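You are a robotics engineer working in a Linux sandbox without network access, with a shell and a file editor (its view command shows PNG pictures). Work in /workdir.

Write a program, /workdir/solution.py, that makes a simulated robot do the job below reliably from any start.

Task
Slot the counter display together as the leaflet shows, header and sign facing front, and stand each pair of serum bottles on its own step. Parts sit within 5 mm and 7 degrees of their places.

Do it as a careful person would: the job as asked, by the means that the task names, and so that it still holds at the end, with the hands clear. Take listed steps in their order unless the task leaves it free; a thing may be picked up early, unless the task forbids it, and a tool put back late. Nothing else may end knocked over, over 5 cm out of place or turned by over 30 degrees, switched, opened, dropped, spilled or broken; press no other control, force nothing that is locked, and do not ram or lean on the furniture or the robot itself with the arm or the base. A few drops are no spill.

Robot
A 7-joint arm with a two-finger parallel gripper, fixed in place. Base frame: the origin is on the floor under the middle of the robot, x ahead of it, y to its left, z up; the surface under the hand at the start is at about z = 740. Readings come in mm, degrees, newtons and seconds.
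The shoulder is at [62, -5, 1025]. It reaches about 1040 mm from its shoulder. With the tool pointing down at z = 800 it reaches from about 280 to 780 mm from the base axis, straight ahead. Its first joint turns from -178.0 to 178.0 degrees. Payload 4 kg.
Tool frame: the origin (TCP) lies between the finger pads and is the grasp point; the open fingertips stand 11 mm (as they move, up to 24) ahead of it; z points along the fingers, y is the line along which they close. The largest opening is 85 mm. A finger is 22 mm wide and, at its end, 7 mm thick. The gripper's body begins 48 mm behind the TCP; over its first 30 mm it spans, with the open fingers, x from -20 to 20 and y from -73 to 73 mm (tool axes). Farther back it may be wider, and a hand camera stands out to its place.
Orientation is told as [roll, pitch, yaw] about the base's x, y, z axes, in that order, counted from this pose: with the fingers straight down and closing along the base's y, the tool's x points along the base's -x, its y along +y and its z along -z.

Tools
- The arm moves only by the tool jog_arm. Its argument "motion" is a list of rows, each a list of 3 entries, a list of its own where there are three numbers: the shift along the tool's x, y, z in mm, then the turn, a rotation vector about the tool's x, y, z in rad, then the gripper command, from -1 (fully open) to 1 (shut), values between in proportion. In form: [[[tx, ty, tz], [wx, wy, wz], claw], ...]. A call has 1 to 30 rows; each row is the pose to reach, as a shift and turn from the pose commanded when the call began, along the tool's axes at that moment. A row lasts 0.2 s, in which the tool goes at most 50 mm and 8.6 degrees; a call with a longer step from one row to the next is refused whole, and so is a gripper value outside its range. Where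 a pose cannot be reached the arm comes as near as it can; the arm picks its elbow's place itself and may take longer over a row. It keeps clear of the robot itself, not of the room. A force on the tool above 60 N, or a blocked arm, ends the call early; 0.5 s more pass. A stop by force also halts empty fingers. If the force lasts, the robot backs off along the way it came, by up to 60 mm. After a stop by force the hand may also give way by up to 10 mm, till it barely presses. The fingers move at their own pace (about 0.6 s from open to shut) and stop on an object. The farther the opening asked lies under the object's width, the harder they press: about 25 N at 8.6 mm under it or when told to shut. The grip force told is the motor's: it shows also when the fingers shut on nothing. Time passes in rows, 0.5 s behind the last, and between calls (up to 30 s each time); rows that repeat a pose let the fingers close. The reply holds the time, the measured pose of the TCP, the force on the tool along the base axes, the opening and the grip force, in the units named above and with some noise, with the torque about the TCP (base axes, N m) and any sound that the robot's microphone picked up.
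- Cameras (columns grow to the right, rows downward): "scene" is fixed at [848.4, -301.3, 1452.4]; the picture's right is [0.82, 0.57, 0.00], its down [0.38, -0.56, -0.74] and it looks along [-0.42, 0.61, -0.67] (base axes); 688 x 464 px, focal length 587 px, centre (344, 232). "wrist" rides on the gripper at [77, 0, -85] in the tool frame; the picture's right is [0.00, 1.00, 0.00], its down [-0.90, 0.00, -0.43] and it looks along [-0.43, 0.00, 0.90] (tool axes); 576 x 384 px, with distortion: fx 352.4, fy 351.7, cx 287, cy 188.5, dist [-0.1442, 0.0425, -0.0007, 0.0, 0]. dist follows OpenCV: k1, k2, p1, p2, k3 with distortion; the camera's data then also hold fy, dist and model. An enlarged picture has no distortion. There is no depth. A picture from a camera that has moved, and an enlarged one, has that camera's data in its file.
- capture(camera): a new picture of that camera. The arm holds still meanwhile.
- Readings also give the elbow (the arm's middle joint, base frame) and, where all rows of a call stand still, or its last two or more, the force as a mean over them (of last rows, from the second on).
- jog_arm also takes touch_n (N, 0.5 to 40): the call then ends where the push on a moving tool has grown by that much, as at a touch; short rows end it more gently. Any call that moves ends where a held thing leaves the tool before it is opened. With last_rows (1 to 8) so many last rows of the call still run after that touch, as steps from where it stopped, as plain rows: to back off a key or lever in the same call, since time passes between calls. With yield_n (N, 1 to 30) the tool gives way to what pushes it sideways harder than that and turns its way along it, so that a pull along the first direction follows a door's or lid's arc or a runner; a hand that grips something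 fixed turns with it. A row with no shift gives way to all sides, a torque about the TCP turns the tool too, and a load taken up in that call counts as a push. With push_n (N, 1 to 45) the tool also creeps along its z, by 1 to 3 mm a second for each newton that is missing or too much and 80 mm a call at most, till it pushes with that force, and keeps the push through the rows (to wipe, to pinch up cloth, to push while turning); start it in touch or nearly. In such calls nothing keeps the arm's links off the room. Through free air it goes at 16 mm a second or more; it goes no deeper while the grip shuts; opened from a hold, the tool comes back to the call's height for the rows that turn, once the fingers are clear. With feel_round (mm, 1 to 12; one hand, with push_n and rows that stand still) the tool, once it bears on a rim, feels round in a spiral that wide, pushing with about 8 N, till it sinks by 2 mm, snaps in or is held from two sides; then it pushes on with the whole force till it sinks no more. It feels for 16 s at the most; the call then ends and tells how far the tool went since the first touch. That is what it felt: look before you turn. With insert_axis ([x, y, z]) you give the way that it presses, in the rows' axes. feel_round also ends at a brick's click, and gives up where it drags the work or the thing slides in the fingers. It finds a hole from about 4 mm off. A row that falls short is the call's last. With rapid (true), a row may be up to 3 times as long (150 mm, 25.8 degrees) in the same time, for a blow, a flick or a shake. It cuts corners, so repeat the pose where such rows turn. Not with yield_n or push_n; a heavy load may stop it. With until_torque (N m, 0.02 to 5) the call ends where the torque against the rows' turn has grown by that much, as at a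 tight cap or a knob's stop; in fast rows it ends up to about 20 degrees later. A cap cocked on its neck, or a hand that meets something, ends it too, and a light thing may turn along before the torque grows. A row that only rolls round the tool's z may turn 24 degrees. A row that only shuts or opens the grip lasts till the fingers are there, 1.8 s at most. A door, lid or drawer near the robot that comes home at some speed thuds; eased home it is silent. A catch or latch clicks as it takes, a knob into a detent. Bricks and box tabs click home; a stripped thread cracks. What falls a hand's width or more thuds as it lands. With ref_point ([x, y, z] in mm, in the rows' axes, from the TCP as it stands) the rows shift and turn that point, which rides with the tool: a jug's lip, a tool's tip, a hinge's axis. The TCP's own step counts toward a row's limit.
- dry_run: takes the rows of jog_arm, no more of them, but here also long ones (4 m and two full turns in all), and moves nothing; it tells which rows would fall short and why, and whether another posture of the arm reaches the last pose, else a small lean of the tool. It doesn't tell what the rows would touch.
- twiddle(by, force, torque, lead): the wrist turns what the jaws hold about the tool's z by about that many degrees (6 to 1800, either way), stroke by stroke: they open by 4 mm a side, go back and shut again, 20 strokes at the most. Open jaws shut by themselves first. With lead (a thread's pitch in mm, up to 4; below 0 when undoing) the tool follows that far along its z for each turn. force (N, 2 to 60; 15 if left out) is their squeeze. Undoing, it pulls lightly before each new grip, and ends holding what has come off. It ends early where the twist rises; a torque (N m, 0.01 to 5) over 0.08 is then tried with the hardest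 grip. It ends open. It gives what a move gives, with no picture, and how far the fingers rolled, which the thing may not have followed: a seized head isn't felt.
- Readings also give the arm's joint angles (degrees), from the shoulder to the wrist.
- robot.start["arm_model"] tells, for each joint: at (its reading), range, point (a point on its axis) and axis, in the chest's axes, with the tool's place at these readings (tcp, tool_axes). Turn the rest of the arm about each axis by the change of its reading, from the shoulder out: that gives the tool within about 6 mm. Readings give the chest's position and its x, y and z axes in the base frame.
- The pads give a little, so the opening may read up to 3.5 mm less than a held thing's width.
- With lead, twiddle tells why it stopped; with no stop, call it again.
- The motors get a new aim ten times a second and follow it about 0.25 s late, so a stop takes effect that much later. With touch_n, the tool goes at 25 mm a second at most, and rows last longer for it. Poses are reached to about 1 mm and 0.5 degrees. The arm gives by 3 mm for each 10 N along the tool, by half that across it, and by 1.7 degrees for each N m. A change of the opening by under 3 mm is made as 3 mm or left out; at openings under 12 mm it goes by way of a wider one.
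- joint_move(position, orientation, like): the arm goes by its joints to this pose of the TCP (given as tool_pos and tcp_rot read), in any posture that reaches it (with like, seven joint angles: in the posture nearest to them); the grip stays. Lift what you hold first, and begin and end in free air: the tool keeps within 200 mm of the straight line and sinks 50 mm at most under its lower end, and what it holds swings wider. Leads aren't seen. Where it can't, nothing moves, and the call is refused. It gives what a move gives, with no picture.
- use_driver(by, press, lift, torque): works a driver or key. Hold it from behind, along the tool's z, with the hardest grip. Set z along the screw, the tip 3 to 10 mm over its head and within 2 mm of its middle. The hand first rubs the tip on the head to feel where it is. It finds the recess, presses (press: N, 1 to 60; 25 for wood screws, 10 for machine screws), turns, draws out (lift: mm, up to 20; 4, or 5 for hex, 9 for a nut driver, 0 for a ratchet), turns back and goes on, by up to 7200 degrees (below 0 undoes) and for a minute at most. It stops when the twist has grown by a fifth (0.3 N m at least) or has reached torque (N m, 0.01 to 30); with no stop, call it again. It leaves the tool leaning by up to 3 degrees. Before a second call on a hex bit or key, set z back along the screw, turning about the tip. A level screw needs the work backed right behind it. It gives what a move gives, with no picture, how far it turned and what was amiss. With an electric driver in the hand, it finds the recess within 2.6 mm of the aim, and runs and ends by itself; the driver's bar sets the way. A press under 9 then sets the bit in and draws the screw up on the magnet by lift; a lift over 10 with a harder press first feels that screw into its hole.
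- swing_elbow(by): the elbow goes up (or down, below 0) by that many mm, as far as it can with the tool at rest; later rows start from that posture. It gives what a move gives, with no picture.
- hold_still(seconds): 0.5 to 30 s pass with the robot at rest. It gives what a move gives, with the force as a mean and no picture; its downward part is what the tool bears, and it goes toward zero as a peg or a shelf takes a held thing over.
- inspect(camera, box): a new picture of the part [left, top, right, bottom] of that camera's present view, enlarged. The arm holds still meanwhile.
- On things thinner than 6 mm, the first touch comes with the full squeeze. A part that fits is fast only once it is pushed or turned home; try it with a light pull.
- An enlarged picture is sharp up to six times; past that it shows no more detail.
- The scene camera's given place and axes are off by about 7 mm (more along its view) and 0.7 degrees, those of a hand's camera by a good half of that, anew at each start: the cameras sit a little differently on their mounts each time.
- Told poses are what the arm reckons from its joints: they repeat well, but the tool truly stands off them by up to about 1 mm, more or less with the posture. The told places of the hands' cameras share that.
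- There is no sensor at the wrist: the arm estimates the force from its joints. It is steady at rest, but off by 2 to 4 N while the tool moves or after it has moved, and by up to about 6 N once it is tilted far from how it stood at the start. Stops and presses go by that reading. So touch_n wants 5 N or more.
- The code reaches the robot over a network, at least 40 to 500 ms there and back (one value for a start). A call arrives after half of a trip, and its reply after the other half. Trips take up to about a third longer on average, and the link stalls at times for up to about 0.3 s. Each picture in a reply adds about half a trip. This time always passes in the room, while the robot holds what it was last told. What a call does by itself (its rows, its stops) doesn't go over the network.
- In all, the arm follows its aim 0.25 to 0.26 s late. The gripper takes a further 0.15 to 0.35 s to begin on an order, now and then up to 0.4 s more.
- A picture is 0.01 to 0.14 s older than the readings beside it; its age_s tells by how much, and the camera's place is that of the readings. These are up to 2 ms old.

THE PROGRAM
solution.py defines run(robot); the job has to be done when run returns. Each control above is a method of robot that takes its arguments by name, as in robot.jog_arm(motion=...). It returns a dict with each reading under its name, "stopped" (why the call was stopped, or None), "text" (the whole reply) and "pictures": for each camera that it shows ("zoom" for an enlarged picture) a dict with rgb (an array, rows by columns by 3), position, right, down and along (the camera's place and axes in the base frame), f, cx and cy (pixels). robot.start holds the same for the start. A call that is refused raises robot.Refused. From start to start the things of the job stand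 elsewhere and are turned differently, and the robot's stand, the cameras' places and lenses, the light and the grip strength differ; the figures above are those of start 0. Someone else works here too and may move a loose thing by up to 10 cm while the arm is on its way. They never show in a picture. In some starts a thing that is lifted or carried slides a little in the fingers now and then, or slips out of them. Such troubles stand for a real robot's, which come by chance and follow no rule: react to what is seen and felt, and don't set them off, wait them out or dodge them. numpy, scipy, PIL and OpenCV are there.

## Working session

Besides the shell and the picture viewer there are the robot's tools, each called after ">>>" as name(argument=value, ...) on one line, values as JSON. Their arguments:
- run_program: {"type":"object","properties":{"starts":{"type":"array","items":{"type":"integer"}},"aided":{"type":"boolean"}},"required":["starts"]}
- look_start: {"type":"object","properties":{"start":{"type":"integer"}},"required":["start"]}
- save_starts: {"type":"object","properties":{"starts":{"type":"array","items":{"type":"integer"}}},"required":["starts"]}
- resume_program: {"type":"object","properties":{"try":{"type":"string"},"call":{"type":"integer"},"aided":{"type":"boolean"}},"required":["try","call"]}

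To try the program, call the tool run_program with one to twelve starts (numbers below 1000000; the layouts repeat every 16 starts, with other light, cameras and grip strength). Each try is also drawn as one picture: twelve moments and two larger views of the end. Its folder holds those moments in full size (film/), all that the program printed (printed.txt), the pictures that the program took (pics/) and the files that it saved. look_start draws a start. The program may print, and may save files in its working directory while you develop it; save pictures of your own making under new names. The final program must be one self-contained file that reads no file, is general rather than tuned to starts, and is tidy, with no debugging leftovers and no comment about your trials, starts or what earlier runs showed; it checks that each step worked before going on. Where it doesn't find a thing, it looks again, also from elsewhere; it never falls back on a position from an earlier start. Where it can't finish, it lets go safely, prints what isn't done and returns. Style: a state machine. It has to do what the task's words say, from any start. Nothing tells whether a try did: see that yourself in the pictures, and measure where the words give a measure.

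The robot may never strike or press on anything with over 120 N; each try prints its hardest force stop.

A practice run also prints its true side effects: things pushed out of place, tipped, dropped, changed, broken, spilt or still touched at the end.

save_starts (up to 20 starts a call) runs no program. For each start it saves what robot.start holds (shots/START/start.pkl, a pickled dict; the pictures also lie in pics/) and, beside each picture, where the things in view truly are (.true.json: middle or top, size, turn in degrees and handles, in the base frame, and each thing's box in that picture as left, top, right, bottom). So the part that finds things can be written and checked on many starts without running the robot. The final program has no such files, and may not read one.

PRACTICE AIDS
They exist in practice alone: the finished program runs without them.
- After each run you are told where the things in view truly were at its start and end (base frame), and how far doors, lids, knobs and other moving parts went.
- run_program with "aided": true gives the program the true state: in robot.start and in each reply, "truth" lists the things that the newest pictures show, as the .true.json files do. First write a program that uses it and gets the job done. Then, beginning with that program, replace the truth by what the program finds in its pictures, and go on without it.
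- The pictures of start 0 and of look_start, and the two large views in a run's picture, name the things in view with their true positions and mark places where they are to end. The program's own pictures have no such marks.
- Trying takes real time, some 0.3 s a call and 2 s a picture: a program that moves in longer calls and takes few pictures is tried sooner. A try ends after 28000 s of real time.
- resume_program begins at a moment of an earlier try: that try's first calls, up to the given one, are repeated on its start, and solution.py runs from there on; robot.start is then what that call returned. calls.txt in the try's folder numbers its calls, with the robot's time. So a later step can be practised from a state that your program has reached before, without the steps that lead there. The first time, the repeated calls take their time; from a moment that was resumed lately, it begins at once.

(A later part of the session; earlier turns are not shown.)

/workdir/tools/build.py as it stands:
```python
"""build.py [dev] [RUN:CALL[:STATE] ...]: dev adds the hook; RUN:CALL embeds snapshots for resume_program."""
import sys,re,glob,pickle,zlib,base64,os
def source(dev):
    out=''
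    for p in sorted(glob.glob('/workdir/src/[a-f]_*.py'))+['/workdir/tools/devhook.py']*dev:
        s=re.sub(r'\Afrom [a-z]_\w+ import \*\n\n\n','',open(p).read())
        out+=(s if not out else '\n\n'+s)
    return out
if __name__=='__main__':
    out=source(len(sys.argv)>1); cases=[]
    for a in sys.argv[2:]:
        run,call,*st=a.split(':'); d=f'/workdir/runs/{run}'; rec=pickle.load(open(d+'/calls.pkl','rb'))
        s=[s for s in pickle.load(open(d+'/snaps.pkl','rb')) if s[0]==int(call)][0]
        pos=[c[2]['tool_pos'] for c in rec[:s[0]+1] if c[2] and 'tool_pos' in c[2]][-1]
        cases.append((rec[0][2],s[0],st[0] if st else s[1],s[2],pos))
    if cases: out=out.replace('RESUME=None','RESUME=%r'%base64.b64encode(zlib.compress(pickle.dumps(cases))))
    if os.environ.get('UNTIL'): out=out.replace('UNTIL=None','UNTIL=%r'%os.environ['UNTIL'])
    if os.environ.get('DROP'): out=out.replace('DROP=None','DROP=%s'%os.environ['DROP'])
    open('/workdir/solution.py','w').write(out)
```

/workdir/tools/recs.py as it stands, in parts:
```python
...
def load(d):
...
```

View /workdir/view/ends.png

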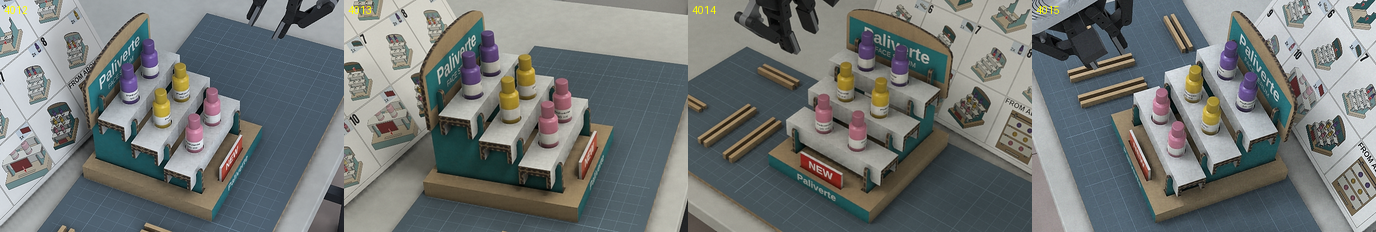

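View /workdir/view/long_a.png

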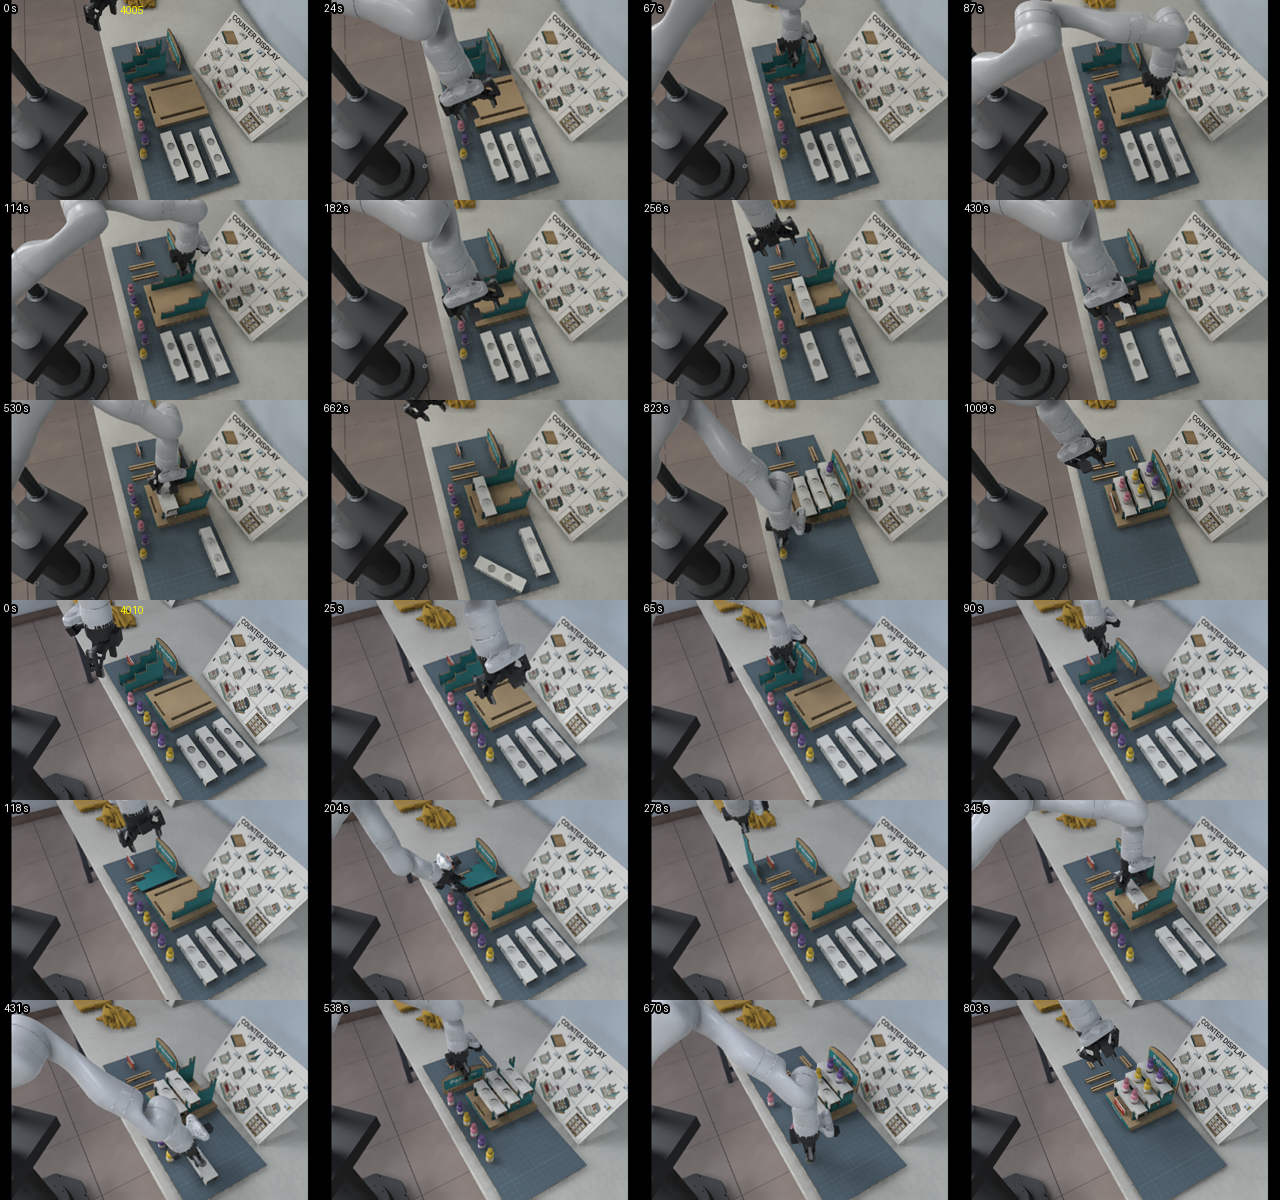

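View /workdir/view/long_b.png

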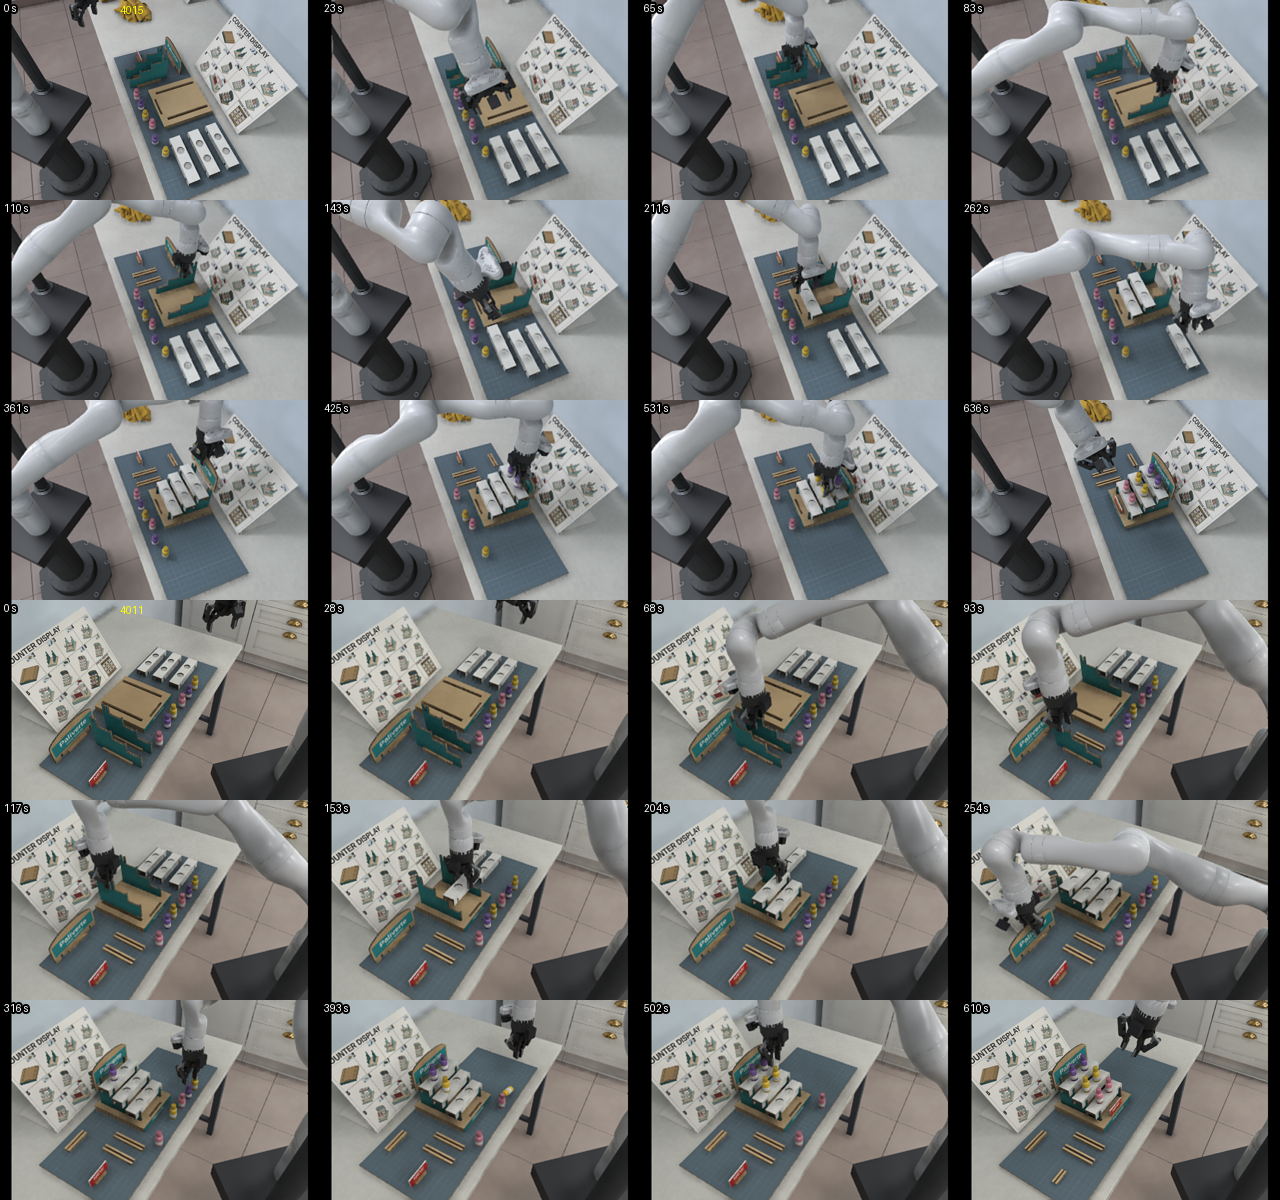

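View /workdir/view/long_c.png

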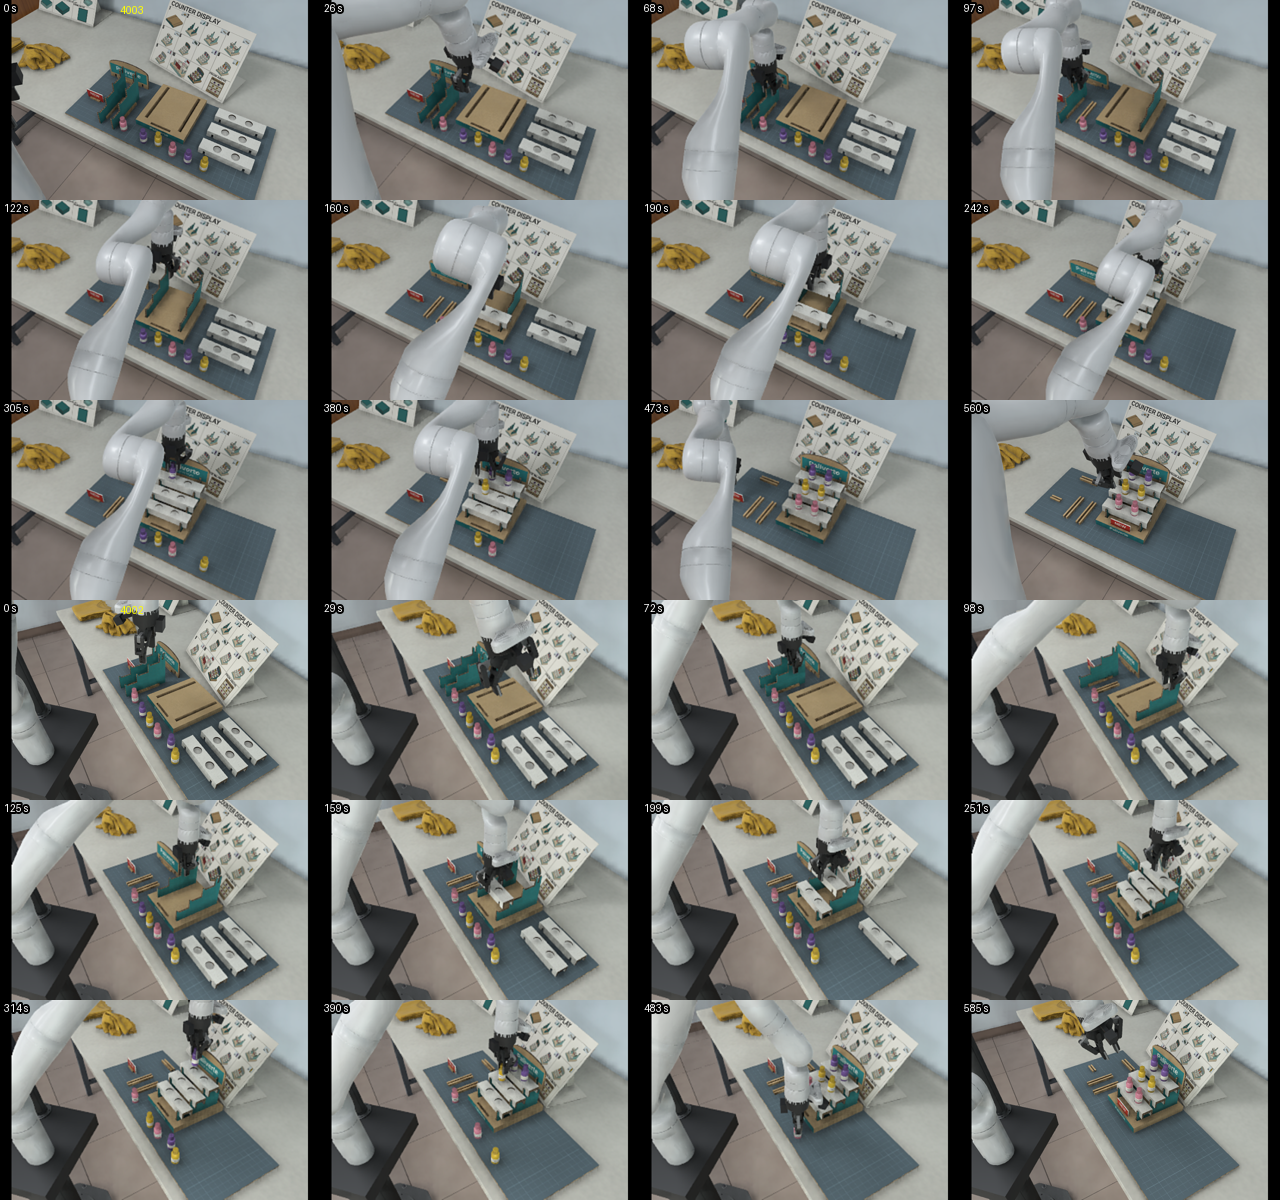

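```bash
cd /workdir && UNTIL="purple bottle" python tools/build.py dev
```

```text
(no output)
```

>>> run_program(starts=[4001,4005,4015], aided=true)

```text
start 4001: the program ran to its end; ended at 278 s after 180 calls; force stops 0; side effects: none; picture: runs/076_start4001/film.png
truly, at the start (base frame, mm): display side middle [383.0, 397.0, 824.0], turned -45.0 degrees; display side middle [341.0, 440.0, 824.0], turned -45.0 degrees; display step middle [783.0, 217.0, 763.0], turned -45.0 degrees; serum bottle middle [499.0, 185.0, 782.0], turned -29.0 degrees; serum bottle middle [367.0, 291.0, 782.0], turned 71.0 degrees; display step middle [726.0, 161.0, 763.0], turned -45.0 degrees; serum bottle middle [581.0, 86.0, 782.0], turned 30.0 degrees; serum bottle middle [458.0, 209.0, 782.0], turned -45.0 degrees; display step middle [670.0, 104.0, 763.0], turned -45.0 degrees; serum bottle middle [417.0, 250.0, 782.0], turned -70.0 degrees; serum bottle middle [540.0, 127.0, 782.0], turned 5.0 degrees; display header middle [433.0, 574.0, 800.0], turned -45.0 degrees; display sign middle [277.0, 511.0, 769.0], turned -45.0 degrees; display work board middle [528.0, 316.0, 750.0], turned -45.0 degrees; display plinth middle [557.0, 345.0, 761.0], turned -45.0 degrees
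truly, at the end (base frame, mm): display side middle [615.0, 300.0, 830.0], turned -45.0 degrees; display side middle [516.0, 400.0, 830.0], turned -45.0 degrees; display step middle [597.0, 382.0, 867.0], turned -45.0 degrees; serum bottle middle [499.0, 185.0, 782.0], turned -29.0 degrees; serum bottle middle [367.0, 291.0, 782.0], turned 71.0 degrees; display step middle [560.0, 344.0, 837.0], turned -45.0 degrees; serum bottle middle [581.0, 86.0, 782.0], turned 30.0 degrees; serum bottle middle [458.0, 209.0, 782.0], turned -45.0 degrees; display step middle [522.0, 307.0, 807.0], turned -45.0 degrees; serum bottle middle [417.0, 250.0, 782.0], turned -70.0 degrees; serum bottle middle [540.0, 127.0, 782.0], turned 5.0 degrees; display header middle [621.0, 407.0, 912.0], turned -45.0 degrees; display sign middle [277.0, 511.0, 769.0], turned -45.0 degrees; display plinth middle [558.0, 344.0, 761.0], turned -45.0 degrees; display work board middle [528.0, 316.0, 750.0], turned -45.0 degrees; display leaflet middle [659.0, 599.0, 873.0], turned -41.0 degrees
Not done: left purple bottle, right purple bottle, left yellow bottle, right yellow bottle, left pink bottle, right pink bottle, sign

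start 4005: the program ran to its end; ended at 528 s after 245 calls; force stops 0; side effects: none; picture: runs/076_start4005/film.png
truly, at the start (base frame, mm): display side middle [313.0, 468.0, 824.0], turned -45.0 degrees; display side middle [270.0, 511.0, 824.0], turned -45.0 degrees; display step middle [712.0, 288.0, 763.0], turned -45.0 degrees; serum bottle middle [429.0, 239.0, 782.0], turned -20.0 degrees; serum bottle middle [305.0, 362.0, 782.0], turned -95.0 degrees; display step middle [655.0, 231.0, 763.0], turned -45.0 degrees; serum bottle middle [491.0, 149.0, 782.0], turned 39.0 degrees; serum bottle middle [387.0, 280.0, 782.0], turned -45.0 degrees; display step middle [590.0, 201.0, 763.0], turned 137.0 degrees; serum bottle middle [346.0, 321.0, 782.0], turned -70.0 degrees; serum bottle middle [470.0, 198.0, 782.0], turned 5.0 degrees; display header middle [362.0, 645.0, 800.0], turned -45.0 degrees; display sign middle [206.0, 581.0, 769.0], turned -45.0 degrees; display work board middle [458.0, 387.0, 750.0], turned -45.0 degrees; display plinth middle [486.0, 416.0, 761.0], turned -45.0 degrees
truly, at the end (base frame, mm): display side middle [544.0, 373.0, 830.0], turned -45.0 degrees; display side middle [444.0, 473.0, 830.0], turned -45.0 degrees; display step middle [488.0, 417.0, 837.0], turned -45.0 degrees; serum bottle middle [429.0, 239.0, 782.0], turned -20.0 degrees; serum bottle middle [306.0, 362.0, 782.0], turned -95.0 degrees; display step middle [450.0, 380.0, 807.0], turned -45.0 degrees; serum bottle middle [491.0, 149.0, 782.0], turned 39.0 degrees; serum bottle middle [388.0, 280.0, 782.0], turned -45.0 degrees; display step middle [526.0, 455.0, 867.0], turned 135.0 degrees; serum bottle middle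 [347.0, 321.0, 782.0], turned -70.0 degrees; serum bottle middle [470.0, 198.0, 782.0], turned 5.0 degrees; display header middle [550.0, 480.0, 912.0], turned -45.0 degrees; display sign middle [206.0, 581.0, 769.0], turned -45.0 degrees; display plinth middle [487.0, 416.0, 761.0], turned -45.0 degrees; display work board middle [458.0, 387.0, 750.0], turned -45.0 degrees; display leaflet middle [704.0, 595.0, 873.0], turned -33.0 degrees
Not done: left purple bottle, right purple bottle, left yellow bottle, right yellow bottle, left pink bottle, right pink bottle, sign

start 4015: the program ran to its end; ended at 1245 s after 247 calls; force stops 0; side effects: none; picture: runs/076_start4015/film.png
truly, at the start (base frame, mm): display side middle [383.0, 397.0, 824.0], turned -45.0 degrees; display side middle [341.0, 440.0, 824.0], turned -45.0 degrees; display step middle [783.0, 217.0, 763.0], turned -45.0 degrees; serum bottle middle [502.0, 184.0, 782.0], turned -126.0 degrees; serum bottle middle [376.0, 291.0, 782.0], turned -95.0 degrees; display step middle [726.0, 161.0, 763.0], turned -45.0 degrees; serum bottle middle [598.0, 97.0, 782.0], turned -76.0 degrees; serum bottle middle [458.0, 209.0, 782.0], turned -45.0 degrees; display step middle [670.0, 104.0, 763.0], turned -45.0 degrees; serum bottle middle [417.0, 250.0, 782.0], turned -70.0 degrees; serum bottle middle [540.0, 127.0, 782.0], turned 5.0 degrees; display header middle [433.0, 574.0, 800.0], turned -45.0 degrees; display sign middle [277.0, 511.0, 769.0], turned -45.0 degrees
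truly, at the end (base frame, mm): display side middle [546.0, 332.0, 824.0], turned -50.0 degrees; display side middle [658.0, 194.0, 803.0], turned -48.0 degrees; display step middle [921.0, 102.0, 763.0], turned -50.0 degrees; serum bottle middle [638.0, 96.0, 782.0], turned -132.0 degrees; serum bottle middle [523.0, 215.0, 782.0], turned -100.0 degrees; display step middle [859.0, 51.0, 763.0], turned -50.0 degrees; serum bottle middle [725.0, 0.0, 782.0], turned -81.0 degrees; serum bottle middle [597.0, 125.0, 782.0], turned -50.0 degrees; display step middle [797.0, 0.0, 763.0], turned -50.0 degrees; serum bottle middle [560.0, 170.0, 782.0], turned -75.0 degrees; serum bottle middle [671.0, 36.0, 782.0], turned 0.0 degrees; display header middle [609.0, 493.0, 801.0], turned -50.0 degrees; display sign middle [445.0, 442.0, 769.0], turned -51.0 degrees; display plinth middle [708.0, 251.0, 761.0], turned -50.0 degrees; display work board middle [677.0, 225.0, 750.0], turned -50.0 degrees; display leaflet middle [768.0, 526.0, 873.0], turned -49.0 degrees
Stopped: too many changes of plan
Not done: right side, left side, front step, middle step, top step, header, left purple bottle, right purple bottle, left yellow bottle, right yellow bottle, left pink bottle, right pink bottle, sign
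```

```bash
cd /workdir && cp tools/final_074.py.txt solution.py && PYTHONPATH=tools:$PYTHONPATH python tools/lg.py 076 45 2>&1 | cut -c1-200
```

```text
== 076_start4001 layout 1 272s Not done: left purple bottle, right purple bottle, left yellow bottle, right yellow bottle, left pink bottle, right pink bottle, sign
   right side   36 84s insert>aim stops [] left 35.3 F(-0.7 -0.2 0.6) misses 1
   header       167 258s aim>insert slip(0.2 -0.0 6.7 0.2 -0.3 -0.1) fit 1580/0.97 err(-0.6 0.8 -0.5) tilt 4/3 | base fit 3240/0.95 err(-0.1 0.7 -1.1) tilt 0/0
   END worst mm sign 317.5, deg side 0
== 076_start4005 layout 5 522s Not done: left purple bottle, right purple bottle, left yellow bottle, right yellow bottle, left pink bottle, right pink bottle, sign
                0 27s survey>choose missing ['step', 'step', 'step']  err(1.8 -0.7 0.1) tilt 0/0 cpu31
   left side       ! 60 stopped in row 5: the held thing left the tool; the commanded pose is  [] F [0.2, 0.7, 1.4] w 0.0
   left side    59 109s carry>EXC 
   left side    60 112s recover>search 
   left side    62 172s search>choose missing ['step'] step(249.9 69.5 15.1)t0 step(249.6 -10.2 13.8)t1 side(-215.1 -60.2 75.5)t4 err(0.8 -1.4 0.1) tilt 0/0 cpu65
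   middle step  147 307s insert>aim stops [4.3, 4.1] left 74.4 F(0.7 -0.4 -1.7) misses 1
   middle step  154 307s aim>insert slip(-0.2 0.3 4.6 0.2 -0.2 -0.2) fit 603/0.81 err(0.6 -1.4 -0.5) tilt 0/0 | base fit 2440/0.89 err(0.8 -1.4 -0.1) tilt 0/0
   middle step  165 321s choose>search 
   middle step  165 385s search>choose missing ['step']  err(1.0 -1.0 -0.1) tilt 0/0 cpu128
   middle step  184 385s choose>search 
   middle step  184 425s search>choose missing [] step(224.4 -80.5 13.8)t1 err(1.0 -1.1 -0.1) tilt 0/0 cpu21
   END worst mm sign 316.0, deg side 0
== 076_start4015 layout 15 1225s Stopped: too many changes of plan
Not done: right side, left side, front step, middle step, top step, header, left purple bottle, right purple bottle, left yellow bottle, right yellow bottle, left pin
   right side      ! 34 stopped in row 5: the held thing left the tool; the commanded pose is  [] F [0.2, 0.1, -2.0] w 0.0
   right side   33 68s carry>EXC 
   right side   34 71s recover>search 
   right side   36 120s search>choose missing [] side(-227.3 -85.7 76.3)t6 side(-194.4 -73.6 78.0)t28 err(2.4 -0.7 -2.2) tilt 0/0 cpu61
   right side   69 182s aim>put_back slip(15.7 0.2 7.1 -0.5 -87.3 -0.0) fit 1608/0.94 err(45.6 27.3 78.4) tilt 88/5 | base fit 634/0.17 err(-33.7 2.4 -2.4) tilt 0/0 cpu21
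   right side   75 223s put_back>EXC  cpu12
   right side   77 241s recover>put_back  cpu16
   right side   82 283s put_back>EXC  cpu13
   right side   84 302s recover>put_back  cpu15
   right side   89 343s put_back>EXC  cpu13
   right side   91 361s recover>put_back  cpu16
   right side   96 402s put_back>EXC  cpu12
   right side   98 422s recover>put_back  cpu16
   right side   103 465s put_back>EXC  cpu14
   right side      REFUSED it found no way there; nothing moved
   right side   105 502s recover>put_back  cpu14
   right side   121 542s put_back>EXC  cpu13
   right side      REFUSED it found no way there; nothing moved
   right side   123 577s recover>put_back  cpu16
   right side   139 618s put_back>EXC  cpu12
   right side   141 636s recover>put_back  cpu16
   right side   146 678s put_back>EXC  cpu14
   right side   148 696s recover>put_back  cpu15
   right side   153 737s put_back>EXC  cpu13
   right side   155 756s recover>put_back  cpu15
   right side   160 796s put_back>EXC  cpu13
   right side   162 814s recover>put_back  cpu15
   right side   167 856s put_back>EXC  cpu13
   right side      REFUSED it found no way there; nothing moved
   right side   169 892s recover>put_back  cpu16
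   right side   185 936s put_back>EXC  cpu14
   right side      REFUSED it found no way there; nothing moved
   right side   187 972s recover>put_back  cpu15
   right side   203 1014s put_back>EXC  cpu14
   right side   205 1032s recover>put_back  cpu16
   right side   210 1074s put_back>EXC  cpu13
   right side   212 1092s recover>put_back  cpu16
   right side   217 1134s put_back>EXC  cpu14
   right side      REFUSED it found no way there; nothing moved
   right side   219 1173s recover>put_back  cpu11
   right side   235 1206s put_back>EXC  cpu10
   right side   237 1225s recover>EXC 
   END worst mm sign 316.2, deg side 90
```

```bash
cd /workdir && cmp solution.py tools/final_074.py.txt && echo final-in-place; sed -n 1,24p runs/076_start4015/log.txt | cut -c1-230; cat src/c_arm.py
```

```text
final-in-place
0 24s survey>choose missing []  err(2.4 -0.8 -2.4) tilt 0/0 cpu26
20 24s choose>approach right side cost 0.2 to 'right side' lean 0.0 0.0 tilt 0 0 w6
20 55s approach>grasp  fit 1286/0.91 err(1.9 0.1 -1.5) tilt 0/0
24 64s grasp>lift w 5.9 look 223/0.86/0.81
   ! 34 stopped in row 5: the held thing left the tool; the commanded pose is  [] F [0.2, 0.1, -2.0] w 0.0
33 68s carry>EXC 
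34 71s recover>search 
36 120s search>choose missing [] side(-227.3 -85.7 76.3)t6 side(-194.4 -73.6 78.0)t28 err(2.4 -0.7 -2.2) tilt 0/0 cpu61
55 120s choose>approach right side cost 6.7 to 'right side' lean 0.0 0.0 tilt 36 30 w78
55 156s approach>grasp  fit 1430/0.88 err(2.2 -0.0 -1.4) tilt 6/6
59 165s grasp>lift w 78.1 look 327/0.93/0.90
69 182s aim>put_back slip(15.7 0.2 7.1 -0.5 -87.3 -0.0) fit 1608/0.94 err(45.6 27.3 78.4) tilt 88/5 | base fit 634/0.17 err(-33.7 2.4 -2.4) tilt 0/0 cpu21
75 223s put_back>EXC  cpu12
77 241s recover>put_back  cpu16
82 283s put_back>EXC  cpu13
84 302s recover>put_back  cpu15
89 343s put_back>EXC  cpu13
91 361s recover>put_back  cpu16
96 402s put_back>EXC  cpu12
98 422s recover>put_back  cpu16
103 465s put_back>EXC  cpu14
   REFUSED it found no way there; nothing moved
105 502s recover>put_back  cpu14
121 542s put_back>EXC  cpu13
from b_vision import *


# ------------------------------------------------------------------ the arm

DOWN = np.diag([-1.0, 1.0, -1.0, 1.0])      # the tool's axes at a reading of [0, 0, 0]
ROW_SHIFT, ROW_TURN = 40.0, 7.5             # the longest rows in free air


class Arm:
    """Moves the tool through poses and keeps the latest readings."""

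    def __init__(self, robot):
        self.robot, self.reading = robot, robot.start
        self.claw = -1.0
        self.model = model = robot.start["arm_model"]
        self.chest = shift(robot.start["chest position"])
        joints = np.array(model["point"], float)
        self.shoulder = np.r_[joints[0, :2], joints[1, 2]] + place(self.chest)
        self.upper, self.fore = norm(joints[3] - joints[1]), norm(joints[5] - joints[3])
        self.hand_length = norm(model["tcp"] - joints[5])
        self.span = self.upper + self.fore - 7
        self.ranges = np.array(model["range"], float)

    @property
    def pose(self):
        T = shift(self.reading["tool_pos"])
        T[:3, :3] = Rotation.from_euler("xyz", self.reading["tcp_rot"], degrees=True).as_matrix()
        return T @ DOWN

    @property
    def width(self):
        return float(self.reading["width"])

    @property
    def solids(self):
        """The hand, the forearm and the upper arm as they stand."""
        elbow = np.array(self.reading["elbow"], float)
        links = [hand_solids(self.width).at(self.pose)]
        for end in (self.shoulder, self.wrist(self.pose)):
            axis = np.cross(Z, end - elbow)
            link = shift((elbow + end) / 2) @ turn(unit(axis), angle(Z, end - elbow))
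            links.append(Solids(link, (55, 55, norm(end - elbow) / 2 + 40), 55))
        return Solids.join(links)

    @property
    def joints(self):
        return np.array(self.reading["joint angles"], float)

    @property
    def strained(self):
        """Whether a joint stands at an end of its range."""
        return np.abs(self.ranges.T - self.joints).min() < 3

    @property
    def flipped(self):
        """Whether the wrist is bent the other way than the plans count on."""
        return self.joints[5] < 0 or abs(self.joints[4]) > 125

    def pose_at(self, joints):
        """The tool's pose at these joint angles."""
        T = shift(self.model["tcp"])
        T[:3, :3] = np.transpose(self.model["tool_axes"])
        for k in reversed(range(len(joints))):
            T = turned_about(self.model["point"][k], self.model["axis"][k], joints[k] - self.model["at"][k]) @ T
        return self.chest @ T

    def wrist(self, T):
        return place(T) - T[:3, 2] * self.hand_length

    def stretch(self, T):
        return norm(self.wrist(T) - self.shoulder)

    def outward(self, point):
        return unit((point - self.shoulder) * [1, 1, 0])

    def forearm(self, wrist):
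        """The way from the elbow to the wrist, with the elbow up."""
        distance = np.clip(norm(wrist - self.shoulder), 0.3 * self.span, self.span)
        cosine = (distance ** 2 + self.fore ** 2 - self.upper ** 2) / (2 * distance * self.fore)
        ray = unit(wrist - self.shoulder)
        return ray * cosine + unit(ray * ray[2] - Z) * np.sqrt(1 - cosine ** 2)

    def forearm_axes(self, wrist):
        """The forearm's way, and the ways across it to its right and to its upper side."""
        forearm, right = self.forearm(wrist), np.cross(self.outward(wrist), Z)
        return forearm, right, np.cross(right, forearm)

    def unrolled(self, point, fingers):
        """The tool's pose at a point with its fingers along a way, when the wrist is bent but not wound."""
        forearm, _, over = self.forearm_axes(point - fingers * self.hand_length)
        x = over - (forearm + fingers) * (fingers @ over) / (1 + forearm @ fingers)
        T = shift(point)
        T[:3, :3] = np.array([x, np.cross(fingers, x), fingers]).T
        return T

    def roll(self, T):
        """How far the hand is wound, from -180 to 180; it can't pass from one end to the other."""
        return heading(T[:3, 0] @ self.unrolled(place(T), T[:3, 2])[:3, :3])

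    def at_ease(self, T):
        """Whether the elbow and the wrist keep well within their ranges at a pose."""
        forearm, right, over = self.forearm_axes(self.wrist(T))
        fingers, roll = T[:3, 2], self.roll(T)
        bend, sideways = angle(forearm, fingers), heading([-fingers @ over, -fingers @ right])
        if bend > 20 and abs(sideways) < 100:
            free = bend < 113 and abs(roll) < 170 and abs(roll - sideways) < 158
        else:
            free = bend < 45 and abs(roll) < 100
        return free and 0.38 * self.span < self.stretch(T) <= self.span + 1

    def lean(self, T, pivot=None, axis=None, slack=0.0):
        """Leans a pose about an axis till it is within reach; returns it and the angle."""
        if self.stretch(T) <= self.span - slack:
            return T, 0.0
        pivot = place(T) if pivot is None else pivot
        toward = np.cross(self.outward(place(T)), Z)
        axis = toward if axis is None else axis * (1 if axis @ toward > 0 else -1)
        angles = np.arange(0, 70, 0.25)
        turns = Rotation.from_rotvec(angles[:, None] * axis, degrees=True)
        within = norm(turns.apply(self.wrist(T) - pivot) + pivot - self.shoulder, axis=1) <= self.span - slack
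        if not within.any():
            return T, np.inf
        return turned_about(pivot, axis, angles[within.argmax()]) @ T, angles[within.argmax()]

    def eased(self, point, fingers):
        """The fingers' way at a point, turned toward the forearm where the wrist can't bend that far."""
        for _ in range(4):
            forearm = self.forearm(point - fingers * self.hand_length)
            excess = angle(forearm, fingers) - 112
            if excess <= 0:
                break
            fingers = apply(turn(unit(np.cross(fingers, forearm)), excess), fingers)
        return fingers

    def sweep(self, start, end, corners, midway):
        """Poses by way of three corners that turn from start to end without winding the wrist up.

        midway is the share of the turn that is done at the middle corner.
        """
        knots = np.array([place(start), *corners, place(end)])
        shares = np.array([0, 0, midway, 1, 1])
        rolls = self.roll(start), self.roll(end)
        turning = max(abs(rolls[1] - rolls[0]) / 7, angle(start[:3, 2], end[:3, 2]) / 5)
        counts = np.maximum(norm(np.diff(knots, axis=0), axis=1) / 15, np.diff(shares) * turning)
        marks = np.r_[0, np.cumsum(counts + 1e-6)]
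        poses = []
        for mark in np.linspace(0, marks[-1], int(marks[-1]) + 2)[1:-1]:
            share = np.interp(mark, marks, shares)
            point = np.array([np.interp(mark, marks, knot) for knot in knots.T])
            fingers = self.eased(point, unit(start[:3, 2] * (1 - share) + end[:3, 2] * share - Z * 1e-3))
            T = self.unrolled(point, fingers) @ turn(Z, np.interp(share, (0, 1), rolls))
            poses.append(self.lean(T, slack=min(mark, marks[-1] - mark, 6))[0])
        return poses + [end]

    def follow(self, poses, speed=1.0, rest=0, **options):
        """Moves through the poses, each at a share of the full speed; False if the arm was stopped."""
        poses = [self.pose, *poses]
        changes = np.array([offset(a, b) for a, b in zip(poses, poses[1:])])
        spans = np.maximum(norm(changes[:, :3], axis=1) / ROW_SHIFT, norm(changes[:, 3:], axis=1) / ROW_TURN)
        clock = np.r_[0, np.cumsum(spans / speed + 1e-6)]
        rows = []
        for moment in np.linspace(0, clock[-1], int(clock[-1]) + 2)[1:]:
            k = min(np.searchsorted(clock, moment), len(changes)) - 1
            rows.append(poses[k] @ twist(changes[k] * (moment - clock[k]) / (clock[k + 1] - clock[k])))
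        rows += rows[-1:] * rest
        for first in range(0, len(rows), 30):
            steps = [offset(self.pose, T) for T in rows[first:first + 30]]
            motion = [[s[:3].tolist(), np.radians(s[3:]).tolist(), self.claw] for s in steps]
            self.reading = self.robot.jog_arm(motion=motion, **options)
            miss = offset(self.pose, rows[first:first + 30][-1])
            if self.reading["stopped"] or norm(miss[:3]) > 9 or norm(miss[3:]) > 4:
                return False
        return True

    def go_by_joints(self, T, **options):
        angles = Rotation.from_matrix((T @ DOWN)[:3, :3]).as_euler("xyz", degrees=True)
        self.reading = self.robot.joint_move(position=place(T).tolist(), orientation=angles.tolist(), **options)

    def unwind(self, T):
        """Goes through free air to a pose, in the elbow-up posture that the plans count on.

        If there is no direct way, the wrist is turned over high up, with the hand in line with the forearm.
        """
        usual = np.array([heading(self.outward(self.wrist(T))), 20, 0, 85, 0, 75, -self.roll(T)])
        try:
            self.go_by_joints(T, like=usual.tolist())
        except self.robot.Refused:
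            self.go_by_joints(T)
            now = self.joints
            straight = np.array([usual[0], 0, 0, 75, now[4], np.copysign(15, now[5]), now[6]])
            turned = np.r_[straight[:4], 0, straight[5], usual[6]]
            for start, end in ((now, straight), (straight, turned), (turned, usual)):
                for joints in np.linspace(start, end, 4)[1:]:
                    self.go_by_joints(self.pose_at(joints), like=joints.tolist())
            self.go_by_joints(T, like=usual.tolist())

    def raise_elbow(self):
        wrist = self.wrist(self.pose)
        if self.reading["elbow"][2] < (wrist - self.forearm(wrist) * self.fore)[2] - 30:
            self.reading = self.robot.swing_elbow(by=200)

    def settle(self, T):
        """Takes up what a move fell short of its end."""
        for _ in range(3):
            miss = offset(self.pose, T)
            if norm(miss[:3]) < 0.25 and norm(miss[3:]) < 0.15 or not self.follow([T], 0.3):
                break

    def grip(self, opening):
        self.claw = float(np.clip(1 - opening / 42.5, -1, 1))
        self.follow([self.pose], rest=3)


class Eyes:
    """Takes pictures with both cameras."""

    def __init__(self, arm):
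        self.arm = arm
        self.cameras = {"scene": Camera(), "wrist": Camera(on_hand=True)}
        self.first = {name: self.view(arm.reading["pictures"][name], name) for name in self.cameras}
        for view in self.first.values():
            view.camera.balance(view.brightest(), BRIGHTEST_RGB)
        self.mount = inv(arm.pose) @ self.first["wrist"].told

    def view(self, picture, camera):
        return View(picture, self.cameras[camera], self.arm.solids)

    def look(self, camera):
        return self.view(self.arm.robot.capture(camera=camera)["pictures"][camera], camera)

    def zoom(self, points):
        """An enlarged picture from the scene camera round these points."""
        whole = self.first["scene"]
        size = np.array([whole.width, whole.height])
        at = whole.project(points)
        half = size / 2 * np.clip(((np.ptp(at, axis=0) + 16) / size).max(), 1 / 6, 0.9)
        middle = np.clip((at.min(0) + at.max(0)) / 2, half, size - half)
        box = [int(round(edge)) for edge in (*(middle - half), *(middle + half))]
        return self.view(self.arm.robot.inspect(camera="scene", box=box)["pictures"]["zoom"], "scene")

    def facing(self, point, attitude, distance):
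        """The tool's pose, turned like attitude, from which its camera looks at a point."""
        T = attitude.copy()
        sight = (T @ self.mount @ turn(X, 8))[:3, 2]
        T[:3, 3] = point - sight * distance - T[:3, :3] @ place(self.mount)
        return T
```

View /workdir/runs/076_start4015/film.png

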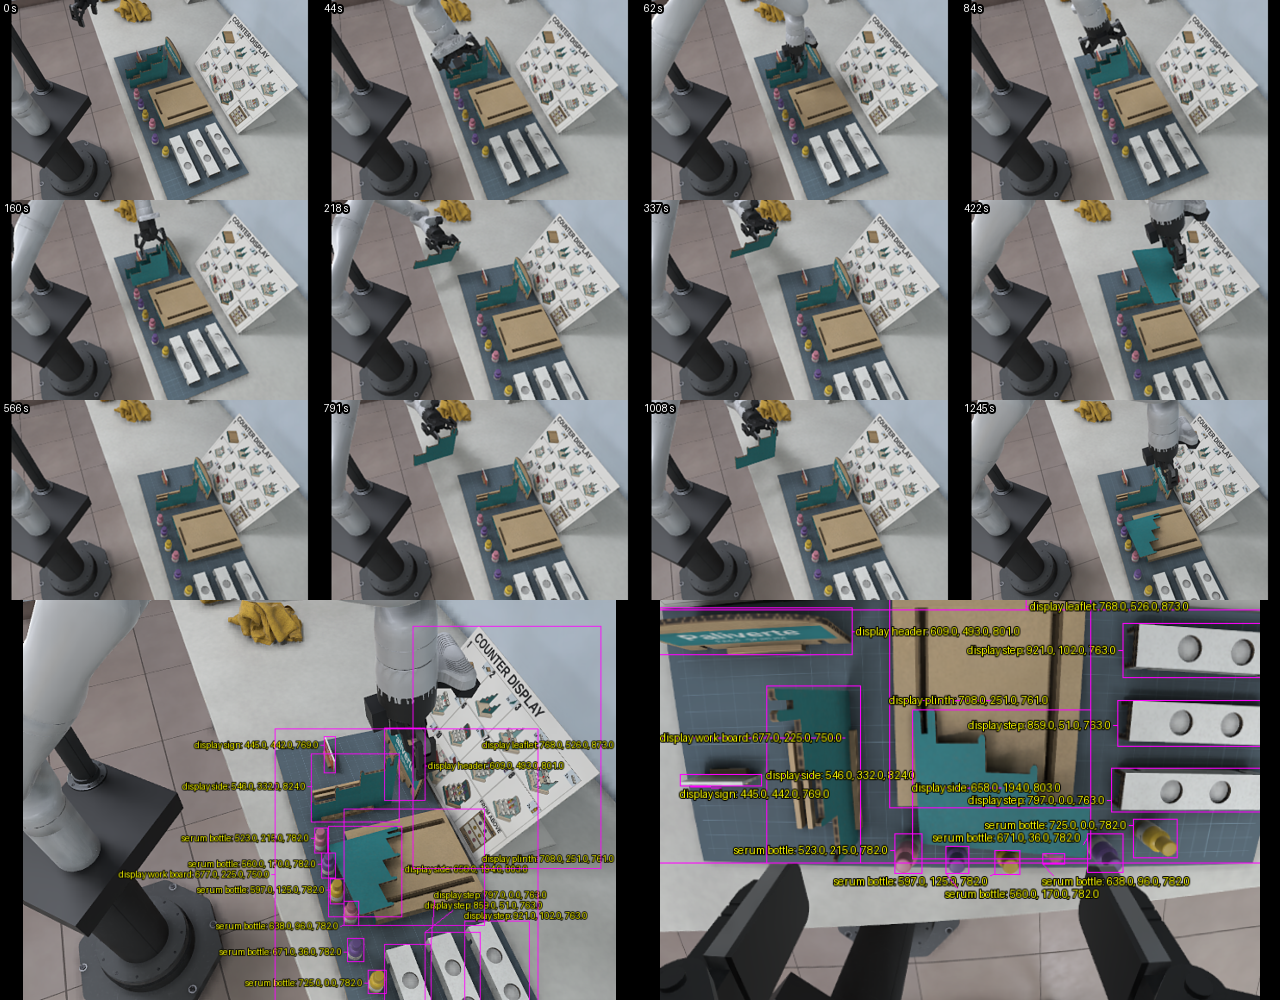

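```bash
cd /workdir && python - <<'EOF'
import pickle,numpy as np
rec=pickle.load(open('runs/076_start4015/calls.pkl','rb'))
for i in range(53,80):
    name,args,r=rec[i][:3]
    if not r: print(i,name,'refused'); continue
    T={}
    for t in r.get('truth') or []: T.setdefault(t['name'].split()[-1],[]).append((np.round(t['centre']).astype(int).tolist(),round(t.get('tilt',0))))
    print(i,name,len(args.get('motion',[])) if isinstance(args,dict) else '',round(r['clock']),np.round(r['tool_pos']).astype(int),np.round(r['tcp_rot']).astype(int),'F',r['ft_force'],'w',r['width'],(r['stopped'] or '')[:40], *( [T.get('side'),T.get('plinth')] if name!='jog_arm' else []))
EOF
ls runs/076_start4015/pics | grep png | sed -n 18,40p | tr '\n' ' '
```

```text
054_wrist.png 055_zoom.png 056_zoom.png 059_wrist.png 061_wrist.png 063_wrist.png 066_wrist.png 067_zoom.png 068_zoom.png 072_wrist.png 073_zoom.png 080_wrist.png 086_wrist.png 087_zoom.png 090_wrist.png 091_zoom.png 092_zoom.png 286_wrist.png Traceback (most recent call last):
  File "<stdin>", line 8, in <module>
KeyError: 'clock'
```

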